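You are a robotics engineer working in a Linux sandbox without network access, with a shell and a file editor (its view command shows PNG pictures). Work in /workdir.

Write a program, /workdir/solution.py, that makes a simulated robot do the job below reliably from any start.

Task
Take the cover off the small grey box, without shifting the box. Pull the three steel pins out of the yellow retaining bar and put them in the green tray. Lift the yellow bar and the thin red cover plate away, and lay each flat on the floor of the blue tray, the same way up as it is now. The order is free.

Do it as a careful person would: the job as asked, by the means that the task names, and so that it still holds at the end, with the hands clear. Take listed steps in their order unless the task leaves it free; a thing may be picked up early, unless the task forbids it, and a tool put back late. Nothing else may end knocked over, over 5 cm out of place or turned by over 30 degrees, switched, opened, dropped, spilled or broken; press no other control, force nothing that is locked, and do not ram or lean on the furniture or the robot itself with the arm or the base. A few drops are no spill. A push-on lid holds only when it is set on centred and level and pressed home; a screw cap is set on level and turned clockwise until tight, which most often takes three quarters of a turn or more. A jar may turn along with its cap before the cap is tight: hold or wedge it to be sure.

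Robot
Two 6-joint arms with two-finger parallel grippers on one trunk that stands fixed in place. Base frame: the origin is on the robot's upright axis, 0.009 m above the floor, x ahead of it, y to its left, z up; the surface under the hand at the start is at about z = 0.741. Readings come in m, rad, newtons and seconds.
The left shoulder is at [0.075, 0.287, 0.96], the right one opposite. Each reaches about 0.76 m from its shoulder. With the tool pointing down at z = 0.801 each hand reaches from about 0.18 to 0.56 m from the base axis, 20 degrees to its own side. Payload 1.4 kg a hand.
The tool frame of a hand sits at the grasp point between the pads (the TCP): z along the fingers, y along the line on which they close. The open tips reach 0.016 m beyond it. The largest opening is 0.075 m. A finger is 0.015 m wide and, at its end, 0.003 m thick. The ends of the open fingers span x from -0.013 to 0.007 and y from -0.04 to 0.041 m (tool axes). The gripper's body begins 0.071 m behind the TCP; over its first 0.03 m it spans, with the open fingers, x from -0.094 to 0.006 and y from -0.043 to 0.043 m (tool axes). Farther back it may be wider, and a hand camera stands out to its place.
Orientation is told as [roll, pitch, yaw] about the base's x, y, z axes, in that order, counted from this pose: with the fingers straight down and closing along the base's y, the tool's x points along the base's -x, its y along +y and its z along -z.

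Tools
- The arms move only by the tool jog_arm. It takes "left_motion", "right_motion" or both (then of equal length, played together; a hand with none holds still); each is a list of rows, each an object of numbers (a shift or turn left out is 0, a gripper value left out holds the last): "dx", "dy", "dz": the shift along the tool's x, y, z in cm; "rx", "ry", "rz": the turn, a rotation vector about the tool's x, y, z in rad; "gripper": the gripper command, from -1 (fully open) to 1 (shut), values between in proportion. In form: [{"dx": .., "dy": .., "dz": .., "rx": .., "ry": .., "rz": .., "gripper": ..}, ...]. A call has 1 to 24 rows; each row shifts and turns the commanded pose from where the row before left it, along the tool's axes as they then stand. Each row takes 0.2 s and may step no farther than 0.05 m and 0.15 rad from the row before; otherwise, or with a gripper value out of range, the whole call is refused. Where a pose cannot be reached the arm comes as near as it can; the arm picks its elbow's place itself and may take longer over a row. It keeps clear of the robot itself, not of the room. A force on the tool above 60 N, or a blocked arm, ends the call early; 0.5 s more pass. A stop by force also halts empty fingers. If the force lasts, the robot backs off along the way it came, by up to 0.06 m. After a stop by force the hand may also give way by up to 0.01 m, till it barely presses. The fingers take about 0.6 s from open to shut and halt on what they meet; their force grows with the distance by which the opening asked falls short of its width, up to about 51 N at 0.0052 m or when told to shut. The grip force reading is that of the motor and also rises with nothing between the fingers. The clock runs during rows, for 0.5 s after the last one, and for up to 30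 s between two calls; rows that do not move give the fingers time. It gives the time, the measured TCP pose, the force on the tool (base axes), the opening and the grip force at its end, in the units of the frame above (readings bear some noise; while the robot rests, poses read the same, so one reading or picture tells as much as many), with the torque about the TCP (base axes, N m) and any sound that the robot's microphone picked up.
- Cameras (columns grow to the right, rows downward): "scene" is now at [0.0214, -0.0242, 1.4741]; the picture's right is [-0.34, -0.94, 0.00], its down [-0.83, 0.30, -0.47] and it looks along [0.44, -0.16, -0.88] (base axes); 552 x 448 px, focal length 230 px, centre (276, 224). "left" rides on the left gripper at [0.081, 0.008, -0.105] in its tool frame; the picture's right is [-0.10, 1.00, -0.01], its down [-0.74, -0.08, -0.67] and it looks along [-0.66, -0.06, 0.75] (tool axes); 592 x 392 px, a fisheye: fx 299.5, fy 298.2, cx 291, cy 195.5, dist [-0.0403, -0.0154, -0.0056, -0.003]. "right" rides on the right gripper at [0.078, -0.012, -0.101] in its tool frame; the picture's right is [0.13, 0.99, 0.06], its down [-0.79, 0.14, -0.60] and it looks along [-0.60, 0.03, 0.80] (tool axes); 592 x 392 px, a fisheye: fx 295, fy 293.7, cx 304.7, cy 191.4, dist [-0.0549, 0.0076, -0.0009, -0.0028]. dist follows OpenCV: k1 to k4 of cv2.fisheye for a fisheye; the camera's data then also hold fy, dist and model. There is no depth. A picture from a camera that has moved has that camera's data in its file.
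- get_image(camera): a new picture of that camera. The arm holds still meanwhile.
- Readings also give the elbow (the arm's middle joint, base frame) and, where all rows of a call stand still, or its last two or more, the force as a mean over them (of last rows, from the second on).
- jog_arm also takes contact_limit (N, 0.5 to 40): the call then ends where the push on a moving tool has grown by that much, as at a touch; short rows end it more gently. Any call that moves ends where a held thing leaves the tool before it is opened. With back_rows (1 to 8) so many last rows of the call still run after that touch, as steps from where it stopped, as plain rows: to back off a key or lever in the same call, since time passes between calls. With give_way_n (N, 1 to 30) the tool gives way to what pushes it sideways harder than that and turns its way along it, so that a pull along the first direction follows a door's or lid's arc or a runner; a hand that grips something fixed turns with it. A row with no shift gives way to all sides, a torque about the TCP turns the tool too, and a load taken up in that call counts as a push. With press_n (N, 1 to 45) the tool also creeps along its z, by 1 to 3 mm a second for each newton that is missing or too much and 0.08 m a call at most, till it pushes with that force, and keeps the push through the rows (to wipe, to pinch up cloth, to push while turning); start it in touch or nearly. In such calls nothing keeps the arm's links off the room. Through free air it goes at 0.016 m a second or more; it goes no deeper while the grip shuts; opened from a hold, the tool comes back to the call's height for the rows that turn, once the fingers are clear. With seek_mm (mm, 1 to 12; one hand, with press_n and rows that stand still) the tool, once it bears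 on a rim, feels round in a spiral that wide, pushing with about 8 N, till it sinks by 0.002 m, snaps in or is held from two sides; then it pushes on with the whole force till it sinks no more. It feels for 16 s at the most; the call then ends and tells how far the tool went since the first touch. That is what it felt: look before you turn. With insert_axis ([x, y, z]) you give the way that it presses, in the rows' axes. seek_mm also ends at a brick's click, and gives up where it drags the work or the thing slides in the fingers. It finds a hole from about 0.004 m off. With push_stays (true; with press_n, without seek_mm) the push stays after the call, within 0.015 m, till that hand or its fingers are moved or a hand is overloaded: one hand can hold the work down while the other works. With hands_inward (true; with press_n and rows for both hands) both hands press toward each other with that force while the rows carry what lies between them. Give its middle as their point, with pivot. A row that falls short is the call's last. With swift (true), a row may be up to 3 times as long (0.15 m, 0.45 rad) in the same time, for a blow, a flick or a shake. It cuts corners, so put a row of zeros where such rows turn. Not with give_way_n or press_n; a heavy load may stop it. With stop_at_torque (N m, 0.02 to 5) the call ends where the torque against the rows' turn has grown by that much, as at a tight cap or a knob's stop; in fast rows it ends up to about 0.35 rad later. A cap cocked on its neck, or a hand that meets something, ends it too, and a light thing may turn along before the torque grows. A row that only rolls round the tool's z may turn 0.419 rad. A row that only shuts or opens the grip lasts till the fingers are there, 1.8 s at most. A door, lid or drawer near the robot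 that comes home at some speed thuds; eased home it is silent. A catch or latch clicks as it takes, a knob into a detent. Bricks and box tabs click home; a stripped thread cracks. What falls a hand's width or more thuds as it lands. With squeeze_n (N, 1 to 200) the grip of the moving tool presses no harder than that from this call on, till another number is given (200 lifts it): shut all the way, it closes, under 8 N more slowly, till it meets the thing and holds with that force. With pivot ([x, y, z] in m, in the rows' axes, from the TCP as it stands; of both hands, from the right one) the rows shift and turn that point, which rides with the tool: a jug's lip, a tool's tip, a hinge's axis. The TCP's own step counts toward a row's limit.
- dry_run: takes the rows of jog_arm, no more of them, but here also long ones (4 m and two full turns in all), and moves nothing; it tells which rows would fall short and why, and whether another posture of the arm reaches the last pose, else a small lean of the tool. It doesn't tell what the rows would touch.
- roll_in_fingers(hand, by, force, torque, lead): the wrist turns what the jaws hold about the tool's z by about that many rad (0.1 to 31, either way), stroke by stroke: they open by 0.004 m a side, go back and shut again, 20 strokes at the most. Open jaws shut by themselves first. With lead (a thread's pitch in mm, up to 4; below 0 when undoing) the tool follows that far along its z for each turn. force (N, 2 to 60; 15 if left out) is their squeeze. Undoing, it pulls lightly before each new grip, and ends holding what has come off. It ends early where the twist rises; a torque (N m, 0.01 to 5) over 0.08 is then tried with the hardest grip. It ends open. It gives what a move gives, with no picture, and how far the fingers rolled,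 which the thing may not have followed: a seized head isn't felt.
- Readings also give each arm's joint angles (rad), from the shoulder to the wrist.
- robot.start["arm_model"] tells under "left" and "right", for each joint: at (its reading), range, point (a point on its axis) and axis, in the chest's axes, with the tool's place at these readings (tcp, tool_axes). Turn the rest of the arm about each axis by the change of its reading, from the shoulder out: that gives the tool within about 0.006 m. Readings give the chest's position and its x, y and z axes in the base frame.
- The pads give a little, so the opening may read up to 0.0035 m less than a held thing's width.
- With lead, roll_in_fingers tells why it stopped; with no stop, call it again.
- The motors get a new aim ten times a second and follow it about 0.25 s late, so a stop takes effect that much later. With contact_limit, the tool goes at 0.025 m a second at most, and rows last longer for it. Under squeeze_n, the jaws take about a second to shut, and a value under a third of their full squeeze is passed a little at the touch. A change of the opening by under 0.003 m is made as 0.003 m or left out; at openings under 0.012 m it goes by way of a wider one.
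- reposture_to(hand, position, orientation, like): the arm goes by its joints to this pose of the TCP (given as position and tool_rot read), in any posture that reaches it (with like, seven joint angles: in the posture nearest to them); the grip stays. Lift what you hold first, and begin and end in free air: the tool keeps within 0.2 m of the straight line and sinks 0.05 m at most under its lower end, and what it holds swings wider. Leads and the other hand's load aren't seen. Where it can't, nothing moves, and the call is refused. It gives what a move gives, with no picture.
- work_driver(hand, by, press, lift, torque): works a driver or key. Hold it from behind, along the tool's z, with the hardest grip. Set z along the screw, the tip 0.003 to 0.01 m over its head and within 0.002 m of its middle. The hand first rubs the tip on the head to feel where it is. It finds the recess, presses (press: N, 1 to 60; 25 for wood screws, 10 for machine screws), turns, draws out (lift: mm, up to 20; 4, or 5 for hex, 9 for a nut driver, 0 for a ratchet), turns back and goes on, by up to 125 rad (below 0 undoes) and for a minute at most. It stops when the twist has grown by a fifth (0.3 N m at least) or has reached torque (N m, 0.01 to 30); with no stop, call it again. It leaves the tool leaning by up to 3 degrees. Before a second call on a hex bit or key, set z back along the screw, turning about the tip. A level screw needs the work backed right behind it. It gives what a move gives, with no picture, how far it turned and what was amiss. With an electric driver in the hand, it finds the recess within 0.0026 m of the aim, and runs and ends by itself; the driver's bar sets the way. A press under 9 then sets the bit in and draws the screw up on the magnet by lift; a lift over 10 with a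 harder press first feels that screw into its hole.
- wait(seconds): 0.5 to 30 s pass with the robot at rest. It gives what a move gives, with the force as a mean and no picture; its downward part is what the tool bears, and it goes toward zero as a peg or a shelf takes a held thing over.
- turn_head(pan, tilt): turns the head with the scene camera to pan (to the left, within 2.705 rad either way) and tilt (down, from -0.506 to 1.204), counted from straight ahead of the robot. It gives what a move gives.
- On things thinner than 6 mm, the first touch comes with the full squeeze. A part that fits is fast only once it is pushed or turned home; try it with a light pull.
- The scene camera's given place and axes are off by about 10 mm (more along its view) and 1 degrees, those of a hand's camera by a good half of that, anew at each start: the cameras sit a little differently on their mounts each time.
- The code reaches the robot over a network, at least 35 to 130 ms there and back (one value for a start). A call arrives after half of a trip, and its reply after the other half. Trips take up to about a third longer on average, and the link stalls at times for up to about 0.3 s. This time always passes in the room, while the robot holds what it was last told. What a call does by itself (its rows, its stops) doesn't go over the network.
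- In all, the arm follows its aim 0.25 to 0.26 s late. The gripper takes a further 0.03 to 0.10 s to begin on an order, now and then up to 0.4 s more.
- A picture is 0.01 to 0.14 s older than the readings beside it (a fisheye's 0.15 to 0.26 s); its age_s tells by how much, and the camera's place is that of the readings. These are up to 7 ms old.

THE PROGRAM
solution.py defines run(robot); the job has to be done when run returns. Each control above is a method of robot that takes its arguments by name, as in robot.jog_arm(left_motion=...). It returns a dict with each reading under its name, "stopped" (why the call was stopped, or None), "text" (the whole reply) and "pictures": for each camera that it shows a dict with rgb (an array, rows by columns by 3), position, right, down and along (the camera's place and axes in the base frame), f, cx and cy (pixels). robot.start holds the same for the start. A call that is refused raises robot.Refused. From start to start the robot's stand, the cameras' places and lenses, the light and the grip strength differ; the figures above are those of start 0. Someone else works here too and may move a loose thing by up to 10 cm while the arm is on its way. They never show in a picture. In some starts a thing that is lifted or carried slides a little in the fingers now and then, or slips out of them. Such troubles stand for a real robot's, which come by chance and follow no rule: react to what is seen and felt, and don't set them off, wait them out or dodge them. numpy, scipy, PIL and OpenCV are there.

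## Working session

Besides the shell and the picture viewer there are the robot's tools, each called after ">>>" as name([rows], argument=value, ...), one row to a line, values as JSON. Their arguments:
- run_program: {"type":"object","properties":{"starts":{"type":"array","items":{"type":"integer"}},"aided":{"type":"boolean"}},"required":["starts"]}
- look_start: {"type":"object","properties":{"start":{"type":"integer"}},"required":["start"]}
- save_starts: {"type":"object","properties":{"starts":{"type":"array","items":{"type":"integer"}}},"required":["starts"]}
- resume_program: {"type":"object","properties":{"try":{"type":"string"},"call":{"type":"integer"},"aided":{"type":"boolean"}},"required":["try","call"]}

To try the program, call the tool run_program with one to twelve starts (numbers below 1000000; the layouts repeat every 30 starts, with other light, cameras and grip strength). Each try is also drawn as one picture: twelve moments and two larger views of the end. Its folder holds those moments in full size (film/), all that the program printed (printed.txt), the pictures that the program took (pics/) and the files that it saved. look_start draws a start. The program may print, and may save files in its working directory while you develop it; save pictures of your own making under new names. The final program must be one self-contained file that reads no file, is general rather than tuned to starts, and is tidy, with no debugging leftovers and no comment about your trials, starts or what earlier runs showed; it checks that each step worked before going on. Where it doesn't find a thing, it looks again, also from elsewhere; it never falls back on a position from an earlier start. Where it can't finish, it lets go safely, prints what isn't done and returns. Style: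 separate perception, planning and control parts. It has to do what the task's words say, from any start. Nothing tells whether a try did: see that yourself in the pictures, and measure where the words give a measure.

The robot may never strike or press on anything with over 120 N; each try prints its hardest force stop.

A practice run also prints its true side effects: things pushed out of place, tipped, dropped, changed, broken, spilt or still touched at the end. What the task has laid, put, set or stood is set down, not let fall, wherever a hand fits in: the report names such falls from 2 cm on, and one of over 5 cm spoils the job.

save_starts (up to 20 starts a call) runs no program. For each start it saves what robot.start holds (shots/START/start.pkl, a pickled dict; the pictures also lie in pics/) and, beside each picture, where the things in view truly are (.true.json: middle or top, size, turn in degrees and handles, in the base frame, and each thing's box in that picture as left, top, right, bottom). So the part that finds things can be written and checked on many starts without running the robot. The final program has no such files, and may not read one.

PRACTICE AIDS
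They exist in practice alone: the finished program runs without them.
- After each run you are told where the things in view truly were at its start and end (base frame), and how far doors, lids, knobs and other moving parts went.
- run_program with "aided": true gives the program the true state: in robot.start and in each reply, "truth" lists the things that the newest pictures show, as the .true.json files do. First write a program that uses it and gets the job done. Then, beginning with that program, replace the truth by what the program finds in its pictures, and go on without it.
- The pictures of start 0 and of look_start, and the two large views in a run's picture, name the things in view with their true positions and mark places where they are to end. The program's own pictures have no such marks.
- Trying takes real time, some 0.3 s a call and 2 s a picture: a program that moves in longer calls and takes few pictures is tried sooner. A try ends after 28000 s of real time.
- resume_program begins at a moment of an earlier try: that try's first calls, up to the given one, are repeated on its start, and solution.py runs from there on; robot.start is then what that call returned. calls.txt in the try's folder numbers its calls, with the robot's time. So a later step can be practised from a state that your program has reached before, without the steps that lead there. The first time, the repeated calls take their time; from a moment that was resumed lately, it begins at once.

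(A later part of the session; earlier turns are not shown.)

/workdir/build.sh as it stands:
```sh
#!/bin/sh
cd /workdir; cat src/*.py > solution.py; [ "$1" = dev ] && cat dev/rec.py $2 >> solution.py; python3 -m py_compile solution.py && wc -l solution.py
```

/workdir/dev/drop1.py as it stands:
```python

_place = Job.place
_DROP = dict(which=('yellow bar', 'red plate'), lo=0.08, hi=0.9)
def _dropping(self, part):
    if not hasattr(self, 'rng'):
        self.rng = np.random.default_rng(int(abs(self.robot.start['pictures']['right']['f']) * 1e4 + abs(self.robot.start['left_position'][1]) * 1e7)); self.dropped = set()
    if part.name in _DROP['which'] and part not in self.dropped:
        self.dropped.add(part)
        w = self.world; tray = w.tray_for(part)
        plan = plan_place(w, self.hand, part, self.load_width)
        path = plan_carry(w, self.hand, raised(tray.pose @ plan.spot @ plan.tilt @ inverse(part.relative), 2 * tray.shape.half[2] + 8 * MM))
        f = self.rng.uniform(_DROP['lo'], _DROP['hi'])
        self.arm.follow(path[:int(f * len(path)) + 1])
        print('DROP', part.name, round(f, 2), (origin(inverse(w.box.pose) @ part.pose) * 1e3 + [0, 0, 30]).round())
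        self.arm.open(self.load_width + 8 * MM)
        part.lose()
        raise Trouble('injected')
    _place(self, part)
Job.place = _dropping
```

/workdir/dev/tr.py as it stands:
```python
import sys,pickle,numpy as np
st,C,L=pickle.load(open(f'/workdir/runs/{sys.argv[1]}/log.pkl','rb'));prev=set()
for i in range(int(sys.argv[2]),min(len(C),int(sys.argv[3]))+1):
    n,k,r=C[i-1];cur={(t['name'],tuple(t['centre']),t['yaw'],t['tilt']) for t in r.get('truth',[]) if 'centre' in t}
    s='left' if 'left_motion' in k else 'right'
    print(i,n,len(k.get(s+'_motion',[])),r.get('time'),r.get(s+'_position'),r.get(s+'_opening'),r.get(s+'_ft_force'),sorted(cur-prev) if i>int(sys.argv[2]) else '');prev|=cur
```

View /workdir/runs/021_start55/film.png

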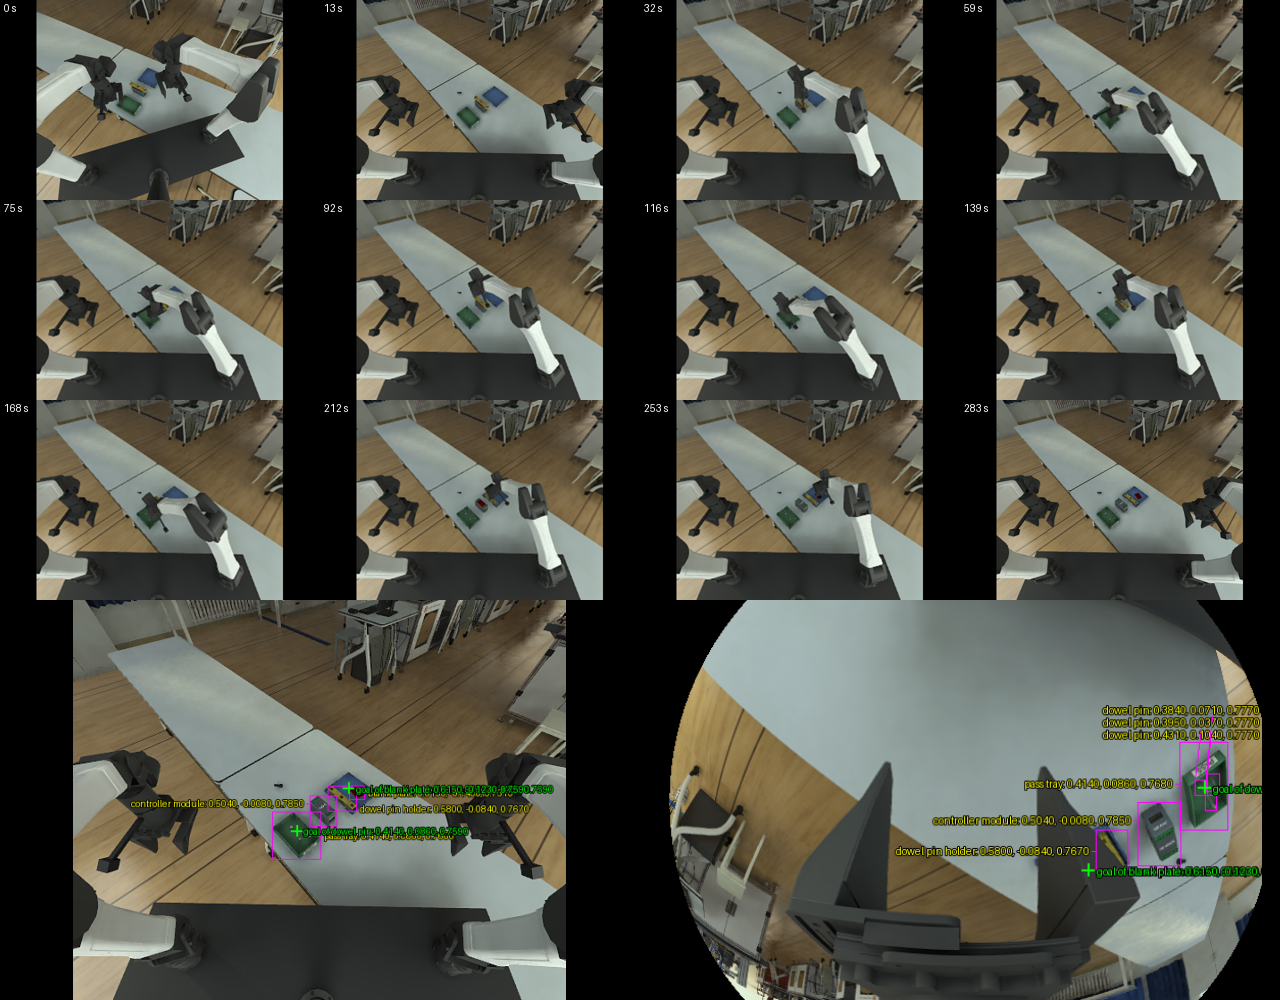

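```bash
cd /workdir && wc -l runs/021_*/calls.txt; cut -c1-150 runs/021_start59/calls.txt | awk '{print $1,$2,$3,$4,$5}' | tail -130 | paste - - - | column -t | cut -c1-220
```

```text
  192 runs/021_start51/calls.txt
  194 runs/021_start52/calls.txt
  194 runs/021_start53/calls.txt
  193 runs/021_start54/calls.txt
  184 runs/021_start55/calls.txt
  274 runs/021_start56/calls.txt
  263 runs/021_start57/calls.txt
  252 runs/021_start58/calls.txt
  246 runs/021_start59/calls.txt
  188 runs/021_start63/calls.txt
  191 runs/021_start64/calls.txt
  188 runs/021_start65/calls.txt
 2559 totalbash: column: command not found
```

```bash
cd /workdir && OMP_NUM_THREADS=1 python3 dev/tr.py 021_start59 120 246 | cut -c1-230 | grep -v ' wait '
```

```text
120 get_image 0 None None None None 
121 jog_arm 3 199.9 [0.5128, -0.0089, 0.8536] 0.0089 [3.3, 2.1, 1.0] [('dowel pin', (0.516, -0.008, 0.834), -136.0, 0)]
122 get_image 0 None None None None []
123 jog_arm 10 202.8 [0.5111, -0.0098, 0.8722] 0.0089 [-0.2, -0.3, -0.5] [('dowel pin', (0.514, -0.009, 0.853), -136.0, 0)]
125 get_image 0 None None None None []
126 jog_arm 20 208.9 [0.4282, 0.0704, 0.8247] 0.0089 [1.9, 2.2, -0.1] [('dowel pin', (0.431, 0.069, 0.805), -166.0, 0)]
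128 get_image 0 None None None None []
129 jog_arm 12 213.3 [0.4254, 0.0698, 0.7965] 0.0089 [-4.0, -4.7, 1.0] [('dowel pin', (0.43, 0.068, 0.777), -166.0, 0)]
131 get_image 0 None None None None []
132 jog_arm 7 216.7 [0.4253, 0.0708, 0.7912] 0.0089 [-4.8, -6.4, 1.0] [('dowel pin', (0.43, 0.068, 0.772), -166.0, 0)]
134 get_image 0 None None None None []
135 jog_arm 2 219.6 [0.4259, 0.0701, 0.791] 0.017 [0.1, 1.2, 0.3] [('dowel pin', (0.43, 0.068, 0.77), -166.0, 0)]
136 jog_arm 12 222.7 [0.4267, 0.0705, 0.8203] 0.017 [-5.7, -5.8, 0.2] []
139 jog_arm 2 226.3 [0.4263, 0.0712, 0.8213] 0.0744 [0.2, 0.2, -0.4] []
140 get_image 0 None None None None []
141 jog_arm 2 230.6 [0.4268, 0.0723, 0.822] 0.0448 [-3.4, -5.7, 0.1] []
142 jog_arm 18 234.9 [0.5128, -0.0111, 0.8607] 0.0448 [-1.0, -1.0, -0.9] []
144 get_image 0 None None None None []
145 jog_arm 11 239.1 [0.5131, -0.0106, 0.8366] 0.0448 [0.4, 0.0, 0.0] []
147 get_image 0 None None None None []
148 jog_arm 6 242.3 [0.5121, -0.0111, 0.8351] 0.0448 [2.9, 0.7, 0.4] []
150 get_image 0 None None None None []
151 jog_arm 3 246.1 [0.5112, -0.0114, 0.8348] 0.0248 [-2.3, -1.2, 0.0] [('dowel pin holder', (0.516, -0.008, 0.82), -135.0, 0)]
152 get_image 0 None None None None []
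153 jog_arm 7 248.4 [0.5064, -0.0138, 0.8362] 0.0248 [0.8, -0.7, -1.6] [('dowel pin holder', (0.511, -0.011, 0.821), -135.0, 1)]
155 get_image 0 None None None None []
156 jog_arm 24 256.1 [0.4858, -0.156, 0.7916] 0.0248 [-7.2, -1.2, -0.7] [('dowel pin holder', (0.49, -0.154, 0.778), -142.0, 2)]
157 jog_arm 17 260.1 [0.6147, -0.1271, 0.791] 0.0248 [0.7, 0.7, -1.1] [('dowel pin holder', (0.62, -0.129, 0.776), 180.0, 1)]
159 get_image 0 None None None None []
160 jog_arm 6 263.3 [0.6178, -0.1266, 0.7904] 0.0248 [1.2, 0.3, -1.5] [('dowel pin holder', (0.623, -0.128, 0.776), 180.0, 0)]
162 jog_arm 8 266.6 [0.6179, -0.1257, 0.7769] 0.0248 [-3.8, -1.2, -2.2] [('dowel pin holder', (0.623, -0.126, 0.762), 180.0, 0)]
164 get_image 0 None None None None []
165 jog_arm 6 269.8 [0.6202, -0.1247, 0.7749] 0.0248 [2.4, -0.1, -2.7] [('dowel pin holder', (0.626, -0.126, 0.761), 180.0, 0)]
167 get_image 0 None None None None []
168 jog_arm 2 272.4 [0.6234, -0.1247, 0.7755] 0.0326 [4.4, 1.0, -0.4] [('dowel pin holder', (0.626, -0.126, 0.76), 180.0, 0)]
169 jog_arm 12 275.4 [0.6259, -0.1228, 0.8071] 0.0326 [10.1, 3.2, -0.8] []
171 jog_arm 2 278.3 [0.6254, -0.1238, 0.807] 0.0751 [-5.1, -1.0, -0.1] []
172 get_image 0 None None None None []
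173 jog_arm 2 280.1 [0.6262, -0.1245, 0.8073] 0.0599 [-4.2, -2.4, 1.0] []
174 jog_arm 22 285.2 [0.5151, -0.0079, 0.8492] 0.0599 [-3.2, -3.2, -1.0] []
176 get_image 0 None None None None []
177 jog_arm 6 288.4 [0.5096, -0.0115, 0.8423] 0.0599 [-2.6, -0.9, -1.3] []
179 jog_arm 8 291.7 [0.5113, -0.0115, 0.8309] 0.0599 [-2.7, -1.6, -0.3] []
181 get_image 0 None None None None []
182 jog_arm 6 295.0 [0.5128, -0.0102, 0.8309] 0.0599 [-3.7, -1.0, -0.4] []
184 jog_arm 6 297.9 [0.5123, -0.0118, 0.8286] 0.0599 [0.1, 0.3, -0.1] []
186 jog_arm 6 300.8 [0.5107, -0.0133, 0.8266] 0.0599 [-4.0, -1.7, 0.0] []
188 jog_arm 6 303.7 [0.5122, -0.0125, 0.8277] 0.0599 [-1.5, -0.6, -0.6] []
190 get_image 0 None None None None []
191 jog_arm 3 307.7 [0.5126, -0.0119, 0.8288] 0.0392 [-2.2, -1.9, 0.1] []
192 get_image 0 None None None None []
193 jog_arm 2 309.1 [0.5127, -0.0121, 0.8288] 0.047 [-1.2, -0.4, 1.1] []
194 jog_arm 12 312.1 [0.5131, -0.011, 0.8563] 0.047 [-1.7, -1.4, -0.8] []
197 jog_arm 2 315.6 [0.5125, -0.0126, 0.8558] 0.0751 [-0.6, 1.8, -1.1] []
198 jog_arm 8 317.8 [0.5117, -0.0139, 0.8685] 0.0751 [-1.0, -1.5, -0.6] []
200 jog_arm 11 321.8 [0.4806, -0.031, 0.9063] 0.0751 [-3.0, -1.8, -1.6] []
203 get_image 0 None None None None []
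204 jog_arm 2 326.1 [0.479, -0.0302, 0.9088] 0.0599 [-3.9, -2.9, -1.2] []
205 jog_arm 14 329.5 [0.5119, -0.0103, 0.8429] 0.0599 [2.1, 0.7, 0.1] []
207 get_image 0 None None None None []
208 jog_arm 8 333.1 [0.5098, -0.0125, 0.8283] 0.0599 [-5.1, -3.2, 0.1] []
210 get_image 0 None None None None []
211 jog_arm 6 336.4 [0.5122, -0.0118, 0.8262] 0.0599 [-3.1, -2.0, -1.2] []
213 jog_arm 6 339.3 [0.5142, -0.011, 0.827] 0.0599 [-4.2, -2.1, 0.4] []
215 get_image 0 None None None None []
216 jog_arm 3 343.3 [0.5139, -0.0107, 0.8272] 0.0392 [-1.0, -1.4, -0.3] [('blank plate', (0.516, -0.01, 0.81), -136.0, 0)]
217 get_image 0 None None None None []
218 jog_arm 7 345.6 [0.5117, -0.0122, 0.8327] 0.0392 [1.0, -0.2, -0.4] [('blank plate', (0.514, -0.011, 0.815), -136.0, 1)]
220 get_image 0 None None None None []
221 jog_arm 24 352.5 [0.5508, -0.1007, 0.7993] 0.0392 [-7.0, -1.2, -0.1] [('blank plate', (0.553, -0.098, 0.783), -136.0, 1)]
222 jog_arm 12 355.5 [0.625, -0.0761, 0.7921] 0.0392 [4.6, 1.4, -2.5] [('blank plate', (0.627, -0.074, 0.775), -136.0, 0)]
224 get_image 0 None None None None []
225 jog_arm 9 359.3 [0.624, -0.0752, 0.7782] 0.0392 [-12.8, -5.3, 0.4] [('blank plate', (0.627, -0.075, 0.761), -136.0, 1)]
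228 get_image 0 None None None None []
229 jog_arm 7 363.8 [0.6254, -0.0748, 0.7728] 0.0392 [4.3, 1.0, -1.2] [('blank plate', (0.628, -0.074, 0.756), -136.0, 1)]
232 get_image 0 None None None None []
233 jog_arm 2 367.3 [0.626, -0.0738, 0.7708] 0.047 [7.1, 2.1, 1.3] [('blank plate', (0.628, -0.074, 0.754), -136.0, 0)]
234 jog_arm 12 370.3 [0.6279, -0.0733, 0.8029] 0.047 [5.3, 0.5, -0.5] []
236 jog_arm 2 372.6 [0.6287, -0.0728, 0.8058] 0.0751 [-2.0, -1.1, -0.2] []
237 get_image 0 None None None None []
238 jog_arm 13 376.2 [0.5792, -0.087, 0.8714] 0.0751 [8.0, 2.3, 1.0] []
240 get_image 0 None None None None []
241 jog_arm 16 381.4 [0.3994, 0.0457, 0.8702] 0.0751 [-2.6, -3.6, -1.2] []
243 get_image 0 None None None None []
244 jog_arm 24 388.3 [0.2718, -0.375, 0.9583] 0.0751 [-2.2, 2.3, -1.0] []
245 jog_arm 2 389.3 [0.272, -0.3747, 0.9585] 0.0751 [-0.9, 0.5, -1.9] []
```

```bash
cd /workdir && ./build.sh dev dev/drop1.py
```

```text
1842 solution.py
```

>>> run_program(starts=[66,67,68,69,70,71,72,73], aided=true)

```text
start 66: the program ran to its end; ended at 424 s after 269 calls; force stops 0; side effects: none; picture: runs/022_start66/film.png
truly, at the start (base frame, m): dowel pin middle [0.517, -0.009, 0.833], turned -139.0 degrees; pass tray top [0.389, 0.051, 0.751], turned -49.0 degrees; dowel pin middle [0.475, -0.046, 0.833], turned -139.0 degrees; dowel pin middle [0.433, -0.083, 0.833], turned -139.0 degrees; dowel pin holder middle [0.475, -0.046, 0.819], turned -139.0 degrees; workpiece tray top [0.581, -0.167, 0.751], turned -139.0 degrees; blank plate middle [0.475, -0.046, 0.809], turned -139.0 degrees; controller module middle [0.475, -0.046, 0.777], turned -49.0 degrees; pass tray middle [0.389, 0.051, 0.759], turned -49.0 degrees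; workpiece tray middle [0.581, -0.167, 0.754], turned -139.0 degrees; cap screw middle [0.595, 0.121, 0.754], turned -114.0 degrees
truly, at the end (base frame, m): dowel pin middle [0.412, 0.072, 0.769], turned -138.0 degrees; pass tray top [0.389, 0.051, 0.751], turned -49.0 degrees; dowel pin middle [0.335, 0.039, 0.769], turned -109.0 degrees; dowel pin middle [0.374, 0.035, 0.769], turned -139.0 degrees; dowel pin holder middle [0.576, -0.171, 0.759], turned 176.0 degrees; workpiece tray top [0.581, -0.167, 0.751], turned -139.0 degrees; blank plate middle [0.584, -0.119, 0.753], turned -139.0 degrees; controller module middle [0.476, -0.046, 0.777], turned -49.0 degrees; pass tray middle [0.389, 0.051, 0.759], turned -49.0 degrees; workpiece tray middle [0.581, -0.167, 0.754], turned -139.0 degrees
DROP yellow bar 0.14 [-65.   2.  84.]
Trouble: injected
DROP red plate 0.23 [-84.   1.  76.]
Trouble: injected
Done: the pins are in the green tray, and the bar and the plate lie flat in the blue tray.

start 67: the program ran to its end; ended at 494 s after 298 calls; force stops 0; side effects: none; picture: runs/022_start67/film.png
truly, at the start (base frame, m): dowel pin middle [0.541, 0.029, 0.834], turned -134.0 degrees; pass tray top [0.409, 0.079, 0.752], turned -44.0 degrees; dowel pin middle [0.463, -0.051, 0.834], turned -134.0 degrees; dowel pin holder middle [0.502, -0.011, 0.82], turned -134.0 degrees; workpiece tray top [0.617, -0.123, 0.752], turned -134.0 degrees; blank plate middle [0.502, -0.011, 0.81], turned -134.0 degrees; controller module middle [0.502, -0.011, 0.778], turned -44.0 degrees; pass tray middle [0.409, 0.079, 0.76], turned -44.0 degrees; workpiece tray middle [0.617, -0.123, 0.755], turned -134.0 degrees; cap screw middle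 [0.629, 0.177, 0.755], turned 172.0 degrees
truly, at the end (base frame, m): dowel pin middle [0.434, 0.104, 0.77], turned -134.0 degrees; pass tray top [0.409, 0.08, 0.752], turned -44.0 degrees; dowel pin middle [0.357, 0.061, 0.77], turned -135.0 degrees; dowel pin middle [0.396, 0.063, 0.77], turned -131.0 degrees; dowel pin holder middle [0.612, -0.128, 0.76], turned -179.0 degrees; workpiece tray top [0.617, -0.123, 0.752], turned -134.0 degrees; blank plate middle [0.619, -0.075, 0.754], turned -134.0 degrees; controller module middle [0.502, -0.011, 0.778], turned -44.0 degrees; pass tray middle [0.409, 0.08, 0.76], turned -44.0 degrees
DROP yellow bar 0.39 [-136.   -8.   51.]
Trouble: injected
Trouble: stopped in row 18 (right hand): the held thing left the tool; the commanded pose is now the measured one
Done: the pins are in the green tray, and the bar and the plate lie flat in the blue tray.
Not checked: the plate slipped out on the way, and its two faces look alike.

start 68: the program ran to its end; ended at 486 s after 288 calls; force stops 0; side effects: none; picture: runs/022_start68/film.png
truly, at the start (base frame, m): dowel pin middle [0.518, -0.04, 0.831], turned -140.0 degrees; pass tray top [0.392, 0.024, 0.749], turned -50.0 degrees; dowel pin middle [0.475, -0.076, 0.831], turned -140.0 degrees; dowel pin middle [0.431, -0.112, 0.831], turned -140.0 degrees; dowel pin holder middle [0.475, -0.076, 0.817], turned -140.0 degrees; workpiece tray top [0.576, -0.2, 0.749], turned -140.0 degrees; blank plate middle [0.475, -0.076, 0.807], turned -140.0 degrees; controller module middle [0.475, -0.076, 0.775], turned -50.0 degrees; pass tray middle [0.392, 0.024, 0.757], turned -50.0 degrees; workpiece tray middle [0.576, -0.2, 0.752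], turned -140.0 degrees; cap screw middle [0.665, 0.142, 0.752], turned 173.0 degrees
truly, at the end (base frame, m): dowel pin middle [0.419, 0.044, 0.767], turned -141.0 degrees; pass tray top [0.392, 0.024, 0.749], turned -50.0 degrees; dowel pin middle [0.37, -0.026, 0.767], turned -170.0 degrees; dowel pin middle [0.374, 0.008, 0.767], turned -141.0 degrees; dowel pin holder middle [0.547, -0.158, 0.757], turned -140.0 degrees; workpiece tray top [0.576, -0.199, 0.749], turned -140.0 degrees; blank plate middle [0.566, -0.233, 0.751], turned -66.0 degrees; controller module middle [0.475, -0.076, 0.775], turned -50.0 degrees; workpiece tray middle [0.576, -0.199, 0.752], turned -140.0 degrees; pass tray middle [0.392, 0.024, 0.757], turned -50.0 degrees
DROP yellow bar 0.78 [ -68. -121.   32.]
Trouble: injected
DROP red plate 0.64 [-88. -96.  35.]
Trouble: injected
Done: the pins are in the green tray, and the bar and the plate lie flat in the blue tray.

start 69: the program ran to its end; ended at 451 s after 284 calls; force stops 0; side effects: none; picture: runs/022_start69/film.png
truly, at the start (base frame, m): dowel pin middle [0.533, -0.013, 0.842], turned -140.0 degrees; pass tray top [0.406, 0.051, 0.76], turned -50.0 degrees; dowel pin middle [0.49, -0.049, 0.842], turned -140.0 degrees; dowel pin middle [0.447, -0.085, 0.842], turned -140.0 degrees; dowel pin holder middle [0.49, -0.049, 0.828], turned -140.0 degrees; workpiece tray top [0.593, -0.171, 0.76], turned -140.0 degrees; blank plate middle [0.49, -0.049, 0.818], turned -140.0 degrees; controller module middle [0.49, -0.049, 0.786], turned -50.0 degrees; workpiece tray middle [0.593, -0.171, 0.763], turned -140.0 degrees; pass tray middle [0.406, 0.051, 0.768], turned -50.0 degrees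; cap screw middle [0.549, 0.147, 0.763], turned -89.0 degrees
truly, at the end (base frame, m): dowel pin middle [0.433, 0.073, 0.778], turned -140.0 degrees; pass tray top [0.406, 0.051, 0.76], turned -50.0 degrees; dowel pin middle [0.423, 0.033, 0.778], turned -142.0 degrees; dowel pin middle [0.388, 0.038, 0.778], turned -140.0 degrees; dowel pin holder middle [0.592, -0.168, 0.768], turned 179.0 degrees; workpiece tray top [0.593, -0.171, 0.76], turned -140.0 degrees; blank plate middle [0.592, -0.218, 0.762], turned -155.0 degrees; controller module middle [0.49, -0.048, 0.786], turned -50.0 degrees; pass tray middle [0.406, 0.051, 0.768], turned -50.0 degrees; cap screw middle [0.549, 0.147, 0.763], turned -89.0 degrees; workpiece tray middle [0.593, -0.171, 0.763], turned -140.0 degrees
DROP yellow bar 0.28 [-123.    1.   82.]
Trouble: injected
Trouble: stopped in row 6 (right hand): the held thing left the tool; the commanded pose is now the measured one
Trouble: stopped in row 9 (right hand): the held thing left the tool; the commanded pose is now the measured one
Done: the pins are in the green tray, and the bar and the plate lie flat in the blue tray.
Not checked: the plate slipped out on the way, and its two faces look alike.

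start 70: the program ran to its end; ended at 455 s after 280 calls; force stops 0; side effects: blank red tipped; picture: runs/022_start70/film.png
truly, at the start (base frame, m): dowel pin middle [0.563, 0.058, 0.845], turned -133.0 degrees; pass tray top [0.43, 0.107, 0.763], turned -43.0 degrees; dowel pin middle [0.525, 0.018, 0.845], turned -133.0 degrees; dowel pin middle [0.487, -0.023, 0.845], turned -133.0 degrees; dowel pin holder middle [0.525, 0.018, 0.831], turned -133.0 degrees; workpiece tray top [0.641, -0.092, 0.763], turned -133.0 degrees; blank plate middle [0.525, 0.018, 0.821], turned -133.0 degrees; controller module middle [0.525, 0.018, 0.789], turned -43.0 degrees; pass tray middle [0.43, 0.107, 0.771], turned -43.0 degrees; cap screw middle [0.563, 0.199, 0.766], turned -154.0 degrees; workpiece tray middle [0.641, -0.092, 0.766], turned -133.0 degrees
truly, at the end (base frame, m): dowel pin middle [0.458, 0.125, 0.781], turned -134.0 degrees; pass tray top [0.43, 0.107, 0.763], turned -43.0 degrees; dowel pin middle [0.381, 0.09, 0.781], turned -134.0 degrees; dowel pin middle [0.414, 0.09, 0.781], turned -133.0 degrees; dowel pin holder middle [0.637, -0.097, 0.771], turned -178.0 degrees; workpiece tray top [0.642, -0.092, 0.763], turned -133.0 degrees; blank plate middle [0.629, -0.149, 0.765], turned -43.0 degrees; controller module middle [0.524, 0.018, 0.789], turned -44.0 degrees; pass tray middle [0.43, 0.107, 0.771], turned -43.0 degrees; cap screw middle [0.563, 0.199, 0.766], turned -154.0 degrees
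DROP yellow bar 0.31 [-135.    0.   81.]
Trouble: injected
DROP red plate 0.65 [-55. -81.  34.]
Trouble: injected
Done: the pins are in the green tray, and the bar and the plate lie flat in the blue tray.

start 71: the program ran to its end; ended at 477 s after 282 calls; force stops 0; side effects: none; picture: runs/022_start71/film.png
truly, at the start (base frame, m): dowel pin middle [0.505, 0.05, 0.832], turned -130.0 degrees; pass tray top [0.37, 0.091, 0.75], turned -40.0 degrees; dowel pin middle [0.469, 0.007, 0.832], turned -130.0 degrees; dowel pin middle [0.433, -0.036, 0.832], turned -130.0 degrees; dowel pin holder middle [0.469, 0.007, 0.818], turned -130.0 degrees; workpiece tray top [0.592, -0.096, 0.75], turned -130.0 degrees; blank plate middle [0.469, 0.007, 0.808], turned -130.0 degrees; controller module middle [0.469, 0.007, 0.776], turned -40.0 degrees; pass tray middle [0.37, 0.091, 0.758], turned -40.0 degrees; workpiece tray middle [0.592, -0.096, 0.753], turned -130.0 degrees; cap screw middle [0.575, 0.184, 0.753], turned -154.0 degrees
truly, at the end (base frame, m): dowel pin middle [0.396, 0.109, 0.768], turned -131.0 degrees; pass tray top [0.37, 0.091, 0.75], turned -40.0 degrees; dowel pin middle [0.32, 0.07, 0.768], turned -131.0 degrees; dowel pin middle [0.356, 0.074, 0.768], turned -129.0 degrees; dowel pin holder middle [0.608, -0.106, 0.758], turned 80.0 degrees; workpiece tray top [0.592, -0.096, 0.75], turned -130.0 degrees; blank plate middle [0.549, -0.101, 0.752], turned -130.0 degrees; controller module middle [0.47, 0.008, 0.776], turned -40.0 degrees; pass tray middle [0.37, 0.091, 0.758], turned -40.0 degrees; cap screw middle [0.575, 0.184, 0.753], turned -154.0 degrees
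DROP yellow bar 0.13 [-55.   1.  83.]
Trouble: injected
DROP red plate 0.8 [ -60. -100.   28.]
Trouble: injected
Done: the pins are in the green tray, and the bar and the plate lie flat in the blue tray.

start 72: the program ran to its end; ended at 544 s after 335 calls; force stops 0; side effects: blank plate was let fall 3 cm into its place; picture: runs/022_start72/film.png
truly, at the start (base frame, m): dowel pin middle [0.553, 0.032, 0.837], turned -137.0 degrees; pass tray top [0.423, 0.089, 0.755], turned -47.0 degrees; dowel pin middle [0.512, -0.006, 0.837], turned -137.0 degrees; dowel pin middle [0.471, -0.044, 0.837], turned -137.0 degrees; dowel pin holder middle [0.512, -0.006, 0.823], turned -137.0 degrees; workpiece tray top [0.621, -0.123, 0.755], turned -137.0 degrees; blank plate middle [0.512, -0.006, 0.813], turned -137.0 degrees; controller module middle [0.512, -0.006, 0.781], turned -47.0 degrees; workpiece tray middle [0.621, -0.123, 0.758], turned -137.0 degrees; pass tray middle [0.423, 0.089, 0.763], turned -47.0 degrees
truly, at the end (base frame, m): dowel pin middle [0.444, 0.11, 0.773], turned -137.0 degrees; pass tray top [0.423, 0.089, 0.755], turned -47.0 degrees; dowel pin middle [0.378, 0.07, 0.773], turned -137.0 degrees; dowel pin middle [0.406, 0.072, 0.773], turned -137.0 degrees; dowel pin holder middle [0.619, -0.127, 0.763], turned 178.0 degrees; workpiece tray top [0.621, -0.123, 0.755], turned -137.0 degrees; blank plate middle [0.599, -0.077, 0.757], turned -141.0 degrees; controller module middle [0.512, -0.006, 0.781], turned -47.0 degrees; pass tray middle [0.423, 0.089, 0.763], turned -47.0 degrees
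DROP yellow bar 0.63 [-118.  -90.   33.]
Trouble: injected
Trouble: the red plate does not show where it was
Trouble: stopped in row 3 (right hand): the held thing left the tool; the commanded pose is now the measured one
Trouble: the red plate does not show where it was
DROP red plate 0.87 [  15. -115.   34.]
Trouble: injected
Trouble: no hand can get the red plate to its tray
Trouble: no hand can get the red plate to its tray
Not done: the red plate was not seen lying properly in the blue tray.

start 73: the program ran to its end; ended at 497 s after 289 calls; force stops 0; side effects: none; picture: runs/022_start73/film.png
truly, at the start (base frame, m): dowel pin middle [0.525, 0.04, 0.831], turned -130.0 degrees; pass tray top [0.389, 0.081, 0.749], turned -40.0 degrees; dowel pin middle [0.489, -0.003, 0.831], turned -130.0 degrees; dowel pin middle [0.453, -0.046, 0.831], turned -130.0 degrees; dowel pin holder middle [0.489, -0.003, 0.817], turned -130.0 degrees; workpiece tray top [0.612, -0.105, 0.749], turned -130.0 degrees; blank plate middle [0.489, -0.003, 0.807], turned -130.0 degrees; controller module middle [0.489, -0.003, 0.775], turned -40.0 degrees; pass tray middle [0.389, 0.081, 0.757], turned -40.0 degrees; cap screw middle [0.52, 0.241, 0.752], turned -153.0 degrees
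truly, at the end (base frame, m): dowel pin middle [0.416, 0.1, 0.767], turned -130.0 degrees; pass tray top [0.389, 0.081, 0.749], turned -40.0 degrees; dowel pin middle [0.346, 0.054, 0.767], turned -130.0 degrees; dowel pin middle [0.379, 0.067, 0.767], turned -130.0 degrees; dowel pin holder middle [0.612, -0.101, 0.757], turned -175.0 degrees; workpiece tray top [0.612, -0.105, 0.749], turned -130.0 degrees; blank plate middle [0.614, -0.146, 0.751], turned -159.0 degrees; controller module middle [0.49, -0.002, 0.775], turned -40.0 degrees; cap screw middle [0.52, 0.241, 0.752], turned -153.0 degrees; pass tray middle [0.389, 0.081, 0.757], turned -40.0 degrees
DROP yellow bar 0.24 [-101.    3.   86.]
Trouble: injected
DROP red plate 0.44 [-97. -32.  34.]
Trouble: injected
Done: the pins are in the green tray, and the bar and the plate lie flat in the blue tray.
```

```bash
cd /workdir && OMP_NUM_THREADS=1 python3 dev/tr.py 022_start70 200 280 | cut -c1-230 | grep -v ' wait ' | grep -v 'None \[\]'; echo; OMP_NUM_THREADS=1 python3 dev/tr.py 022_start72 195 335 | cut -c1-230 | grep -v ' wait ' | grep -v '\] \[\]'; cat dev/rec.py; cat dev/show.py
```

```text
200 get_image 0 None None None None 
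201 jog_arm 7 325.9 [0.5195, 0.0123, 0.8433] 0.0391 [2.8, 1.9, -0.9] [('blank plate', (0.522, 0.016, 0.826), -133.0, 1)]
204 jog_arm 24 332.8 [0.5413, -0.0825, 0.8083] 0.0391 [-4.8, -2.2, 0.4] [('blank plate', (0.544, -0.08, 0.793), -133.0, 0)]
205 jog_arm 2 333.7 [0.5417, -0.083, 0.8093] 0.0391 [-2.3, -0.7, -1.1] []
207 jog_arm 2 336.0 [0.5417, -0.0827, 0.8093] 0.0481 [-0.4, -0.5, -0.1] []
208 jog_arm 12 339.0 [0.5429, -0.0825, 0.8404] 0.0481 [1.1, 0.5, -0.1] []
210 jog_arm 2 341.3 [0.5429, -0.0823, 0.8405] 0.075 [0.3, -1.0, -1.0] []
211 jog_arm 13 344.4 [0.544, -0.0831, 0.8786] 0.075 [1.7, 0.7, 1.1] []
213 jog_arm 12 348.5 [0.5133, -0.1198, 0.88] 0.075 [2.3, -0.2, -0.8] []
216 jog_arm 13 353.4 [0.4942, -0.0962, 0.881] 0.075 [0.6, 0.2, 0.5] []
219 jog_arm 13 358.3 [0.4907, -0.068, 0.8769] 0.075 [4.9, 2.4, -0.3] []
223 jog_arm 18 367.6 [0.5097, -0.0794, 0.8803] 0.075 [7.2, 3.6, 2.7] []
226 jog_arm 13 372.4 [0.5059, -0.0698, 0.8834] 0.075 [2.8, 1.2, 0.2] []
229 jog_arm 13 377.5 [0.4952, -0.0575, 0.8782] 0.075 [-8.3, -5.7, -1.7] []
232 jog_arm 2 382.6 [0.4951, -0.0572, 0.8784] 0.075 [-1.4, -0.8, 0.1] []
233 jog_arm 18 386.9 [0.5235, -0.0579, 0.793] 0.075 [-5.2, -3.7, -0.2] []
236 jog_arm 8 390.4 [0.5237, -0.0586, 0.7817] 0.075 [-3.9, -2.0, 1.0] []
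239 jog_arm 6 393.5 [0.5246, -0.0573, 0.7796] 0.075 [9.0, 6.2, -0.5] []
243 jog_arm 3 398.3 [0.5249, -0.0587, 0.7781] 0.0592 [-0.1, 0.2, 0.6] [('blank plate', (0.527, -0.062, 0.761), -135.0, 180), ('controller module', (0.524, 0.018, 0.789), -44.0, 0)]
245 jog_arm 8 400.7 [0.5234, -0.0592, 0.7875] 0.0592 [3.5, 3.1, -0.5] [('blank plate', (0.525, -0.062, 0.77), -134.0, 180)]
248 jog_arm 24 407.5 [0.6252, -0.1511, 0.7988] 0.0592 [7.3, 1.2, -0.8] [('blank plate', (0.627, -0.149, 0.782), -43.0, 180)]
251 jog_arm 6 410.7 [0.6275, -0.1501, 0.8055] 0.0592 [8.5, 2.0, -0.2] [('blank plate', (0.629, -0.149, 0.789), -43.0, 179)]
254 jog_arm 9 415.4 [0.6266, -0.1503, 0.7886] 0.0592 [-15.9, -2.7, 0.6] [('blank plate', (0.628, -0.149, 0.773), -43.0, 180)]
258 jog_arm 8 420.0 [0.6277, -0.1512, 0.7806] 0.0592 [-0.2, -0.5, 0.0] [('blank plate', (0.629, -0.149, 0.765), -43.0, 180), ('dowel pin holder', (0.637, -0.097, 0.771), -178.0, 0), ('workpiece tray', (0.642, -0.092, 0.766), -133.
261 jog_arm 2 422.4 [0.6276, -0.1508, 0.7805] 0.0672 [-0.4, -0.2, -0.8] []
262 jog_arm 12 425.5 [0.6269, -0.1513, 0.8105] 0.0672 [-7.8, -1.9, -0.5] []
264 jog_arm 2 427.7 [0.6277, -0.1516, 0.8123] 0.075 [-6.3, -0.9, -0.3] []
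266 jog_arm 14 431.5 [0.5783, -0.1594, 0.8775] 0.075 [-8.9, -2.3, -1.0] []
269 jog_arm 20 437.5 [0.3611, 0.0723, 0.8855] 0.075 [-6.0, -7.5, -2.2] []
272 jog_arm 9 441.2 [0.3871, 0.067, 0.8783] 0.075 [-5.6, -5.3, -2.1] []
275 jog_arm 13 446.0 [0.4022, 0.0567, 0.883] 0.075 [-5.6, -6.6, -3.3] []
278 jog_arm 24 452.8 [0.2703, -0.3786, 0.9685] 0.075 [-3.4, 2.3, -1.2] []
279 jog_arm 2 453.8 [0.2708, -0.3785, 0.9687] 0.075 [-4.2, 0.9, -3.7] []

195 jog_arm 9 315.9 [0.4704, -0.1544, 0.7754] 0.0442 [-0.5, -0.3, -0.1] 
197 get_image 0 None None None None []
200 get_image 0 None None None None []
201 jog_arm 3 322.7 [0.4706, -0.1524, 0.7751] 0.0247 [-0.6, -0.9, -0.5] [('dowel pin holder', (0.477, -0.147, 0.768), -150.0, 7)]
202 get_image 0 None None None None []
203 jog_arm 7 325.0 [0.4666, -0.1548, 0.7836] 0.0247 [-1.1, -0.4, -0.5] [('dowel pin holder', (0.472, -0.148, 0.776), -150.0, 7)]
205 get_image 0 None None None None []
206 jog_arm 20 332.1 [0.6104, -0.1302, 0.7941] 0.0247 [5.6, 2.7, -0.8] [('dowel pin holder', (0.613, -0.128, 0.783), 178.0, 1)]
209 get_image 0 None None None None [('cap screw', (0.676, 0.221, 0.758), -167.0, 98)]
210 jog_arm 6 336.2 [0.6135, -0.1289, 0.7931] 0.0247 [-2.7, -0.3, -1.3] [('dowel pin holder', (0.617, -0.127, 0.782), 178.0, 0)]
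212 jog_arm 9 339.6 [0.6116, -0.1294, 0.774] 0.0247 [-9.9, -4.3, 0.7] [('dowel pin holder', (0.615, -0.128, 0.763), 178.0, 0)]
214 get_image 0 None None None None []
215 jog_arm 6 342.8 [0.6154, -0.1281, 0.775] 0.0247 [7.2, 2.6, -0.9] [('dowel pin holder', (0.619, -0.127, 0.764), 178.0, 0)]
218 get_image 0 None None None None []
219 jog_arm 2 346.1 [0.6158, -0.1285, 0.7752] 0.0326 [-4.3, -2.4, -0.2] [('dowel pin holder', (0.619, -0.127, 0.763), 178.0, 0)]
223 get_image 0 None None None None []
227 get_image 0 None None None None []
230 get_image 0 None None None None []
231 jog_arm 3 366.1 [0.5138, -0.0135, 0.8279] 0.023 [4.3, 2.4, -0.2] [('blank plate', (0.514, -0.012, 0.813), -137.0, 0)]
243 get_image 0 None None None None []
249 get_image 0 None None None None []
254 get_image 0 None None None None []
259 get_image 0 None None None None []
270 get_image 0 None None None None []
273 get_image 0 None None None None []
275 get_image 0 None None None None []
276 jog_arm 7 432.2 [0.513, -0.0206, 0.8333] 0.0391 [3.2, 1.3, 0.3] [('blank plate', (0.513, -0.012, 0.82), -137.0, 0)]
278 get_image 0 None None None None []
279 jog_arm 24 439.0 [0.5573, -0.1012, 0.7996] 0.0391 [-7.0, -1.5, 0.4] [('blank plate', (0.558, -0.094, 0.787), -137.0, 0)]
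280 jog_arm 8 441.1 [0.5987, -0.0863, 0.7989] 0.0391 [4.7, 1.5, -0.4] [('blank plate', (0.6, -0.081, 0.786), -137.0, 0)]
282 jog_arm 2 443.4 [0.5986, -0.086, 0.7988] 0.048 [3.3, 1.0, -0.8] [('blank plate', (0.599, -0.077, 0.757), -141.0, 0)]
291 get_image 0 None None None None []
294 get_image 0 None None None None []
297 get_image 0 None None None None []
300 get_image 0 None None None None []
303 get_image 0 None None None None []
306 get_image 0 None None None None []
312 get_image 0 None None None None []
315 get_image 0 None None None None []
319 get_image 0 None None None None []
322 get_image 0 None None None None []
325 get_image 0 None None None None []
328 get_image 0 None None None None []


# ---- development recorder ----
import pickle as _pk, time as _tm, traceback as _tb, io as _io
_real_run = run
_NAMES = {"green tray": "pass tray", "blue tray": "workpiece tray", "grey box": "controller module", "red plate": "blank plate", "yellow bar": "dowel pin holder"}
def _dump(o):
    class P(_pk.Pickler):
        def persistent_id(s, x):
            if isinstance(x, type) and globals().get(x.__name__) is x and x.__module__ == World.__module__: return x.__name__
            if isinstance(x, Block):
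                for k, v in globals().items():
                    if v is x: return k
        def reducer_override(s, x):
            if not isinstance(x, (type, tuple)) and type(x).__module__ == World.__module__ and globals().get(type(x).__name__) is type(x):
                import copyreg
                return copyreg._reconstructor, (type(x), object, None), x.__dict__
            return NotImplemented
    b = _io.BytesIO(); P(b).dump(o); return b.getvalue()
def run(robot):
    np.set_printoptions(precision=1, suppress=True, linewidth=200)
    CALLS, LOOKS, OUT, ALL = [], [], [], {}
    S = dict(truth=robot.start.get('truth', []), t=0, npic=0)
    def log(*a): OUT.append(f"[{len(CALLS)} t{S['t']:.0f}] " + ' '.join(map(str, a)))
    import builtins
    def pr(*a): log('PRINT', *a); builtins.print(*a)
    globals()['print'] = pr
    class R:
        start = robot.start; Refused = robot.Refused
        def __getattr__(s, n):
            def f(**k):
                try: d = getattr(robot, n)(**k)
                except robot.Refused as e: log('REFUSED', n, e); raise
                CALLS.append((n, k, {a: b for a, b in d.items() if a != 'pictures'}))
                ALL.update({t['name']: t for t in d.get('truth', []) if 'centre' in t})
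                S['t'] = d.get('time', S['t'])
                if n == 'get_image': S['truth'] = d.get('truth', []); S['npic'] += 1
                if d.get('stopped'): log('STOPPED', d['stopped'])
                for a in d:
                    if 'sound' in a or 'heard' in a: log('SOUND', d[a])
                if 'squeeze_n' in k: log('shut', [(d[x + '_opening'], d[x + '_gripper_force']) for x in ('left', 'right') if x + '_motion' in k])
                return d
            return f
    vo, tr = World.view_of, World.track
    def view_of(w, cam, pic):
        LOOKS.append(dict(call=len(CALLS), cam=cam, n=S['npic'], pic={k: v for k, v in pic.items() if k != 'rgb'}, world=_dump(w), truth=S['truth']))
        return vo(w, cam, pic)
    def track(w, view, *a, **k):
        tr(w, view, *a, **k); o = []; m = [t for t in w.things if w.is_missing(t)]
        LOOKS[-1]['after'] = _dump(w)
        for t in w.things:
            s = w.support.get(t); x = t.name.split()[0][:3] + (t.name[-1] if t.shape is PIN else '') + (f":{s.share:.2f}/{s.count}" if s else ':-')
            o.append(x)
        log('look', len(LOOKS) - 1, [f.name for f in _tb.extract_stack()[-4:-1]], 'MISSING' if m else '', *[t.name for t in m], '|', *o)
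        return m
    World.view_of, World.track = view_of, track
    for name in ('plan_pick', 'plan_place'):
        def wrap(fn, name=name):
            def g(w, h, part, *a):
                t0 = _tm.process_time(); p = fn(w, h, part, *a)
                if p is None: log(name, part.name, h.side, 'NONE'); return p
                hp = part.pose @ p.grip; pl = w.tray_for(part).pose @ p.spot @ p.tilt @ p.grip
                log(name, part.name, h.side, f'cost {p.cost:.2f} w {p.width*1e3:.0f}/{p.opening*1e3:.0f} lean {180-tilt_of(hp)/DEG:.0f}/{180-tilt_of(pl)/DEG:.0f} head {yaw_of(-hp)/DEG:.0f}/{yaw_of(-pl)/DEG:.0f} grip', origin(p.grip) * 1e3, 'spot', origin(p.spot) * 1e3, f'yaw {yaw_of(p.spot)/DEG:.0f} tilt {tilt_of(p.tilt)/DEG:.0f} q3 {h.joints_for(hp)[2]:.2f}/{h.joints_for(pl)[2]:.2f} cpu {_tm.process_time()-t0:.1f}')
                return p
            return g
        globals()[name] = wrap(globals()[name])
    lo, fa = Search.locate, World.fit_all
    def locate(s, near):
        t0 = _tm.process_time(); p, sg, c = lo(s, near)
        log('LOCATE', s.part.name, origin(p) * 1e3, f'yaw {yaw_of(p)/DEG:.0f} tilt {tilt_of(p)/DEG:.0f} sure {c:.1f} cpu {_tm.process_time()-t0:.1f}', [(t['centre'], t['yaw'], t['tilt']) for t in ALL.values() if t['name'] == _NAMES.get(s.part.name)])
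        return p, sg, c
    def fit_all(w, view, prior, loosened=None):
        n = fa(w, view, prior, loosened)
        if not loosened: S['n0'] = n
        elif n > S['n0'] + 25: log('SHIFTED', [t.name for t in w.things if t.slot == loosened[0]] or 'hand', round(S['n0']), round(n))
        return n
    Search.locate, World.fit_all = locate, fit_all
    try: _real_run(R())
    except Exception: pr(_tb.format_exc())
    log('cpu', _tm.process_time())
    open('log.txt', 'w').write('\n'.join(OUT) + '\n')
    st = dict(robot.start, pictures={c: {k: v for k, v in p.items() if k != 'rgb'} for c, p in robot.start['pictures'].items()})
    _pk.dump((st, CALLS, LOOKS), open('log.pkl', 'wb'))
import sys; sys.path.insert(0,'/workdir/dev')
from lib import *
# usage: show.py cols scale run:i,j,k ...   (suffix r = raw)
cols,sc=int(sys.argv[1]),float(sys.argv[2]);ims=[]
for a in sys.argv[3:]:
    d,ii=a.split(':');R=Run(d)
    for i in ii.split(','):
        if i.endswith('r'): im=cv2.resize(cv2.imread(R.file(int(i[:-1]))),None,fx=sc,fy=sc,interpolation=2)
        elif i.endswith('b'): im=overlay(0,*R.before(int(i[:-1])),sc)
        else: im=overlay(0,*R.after(int(i)),sc)
        cv2.putText(im,f'{d} {i}',(5,14),0,.45,(255,255,255),1);ims.append(im)
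tile(ims,cols,'/workdir/v/a.png')
```

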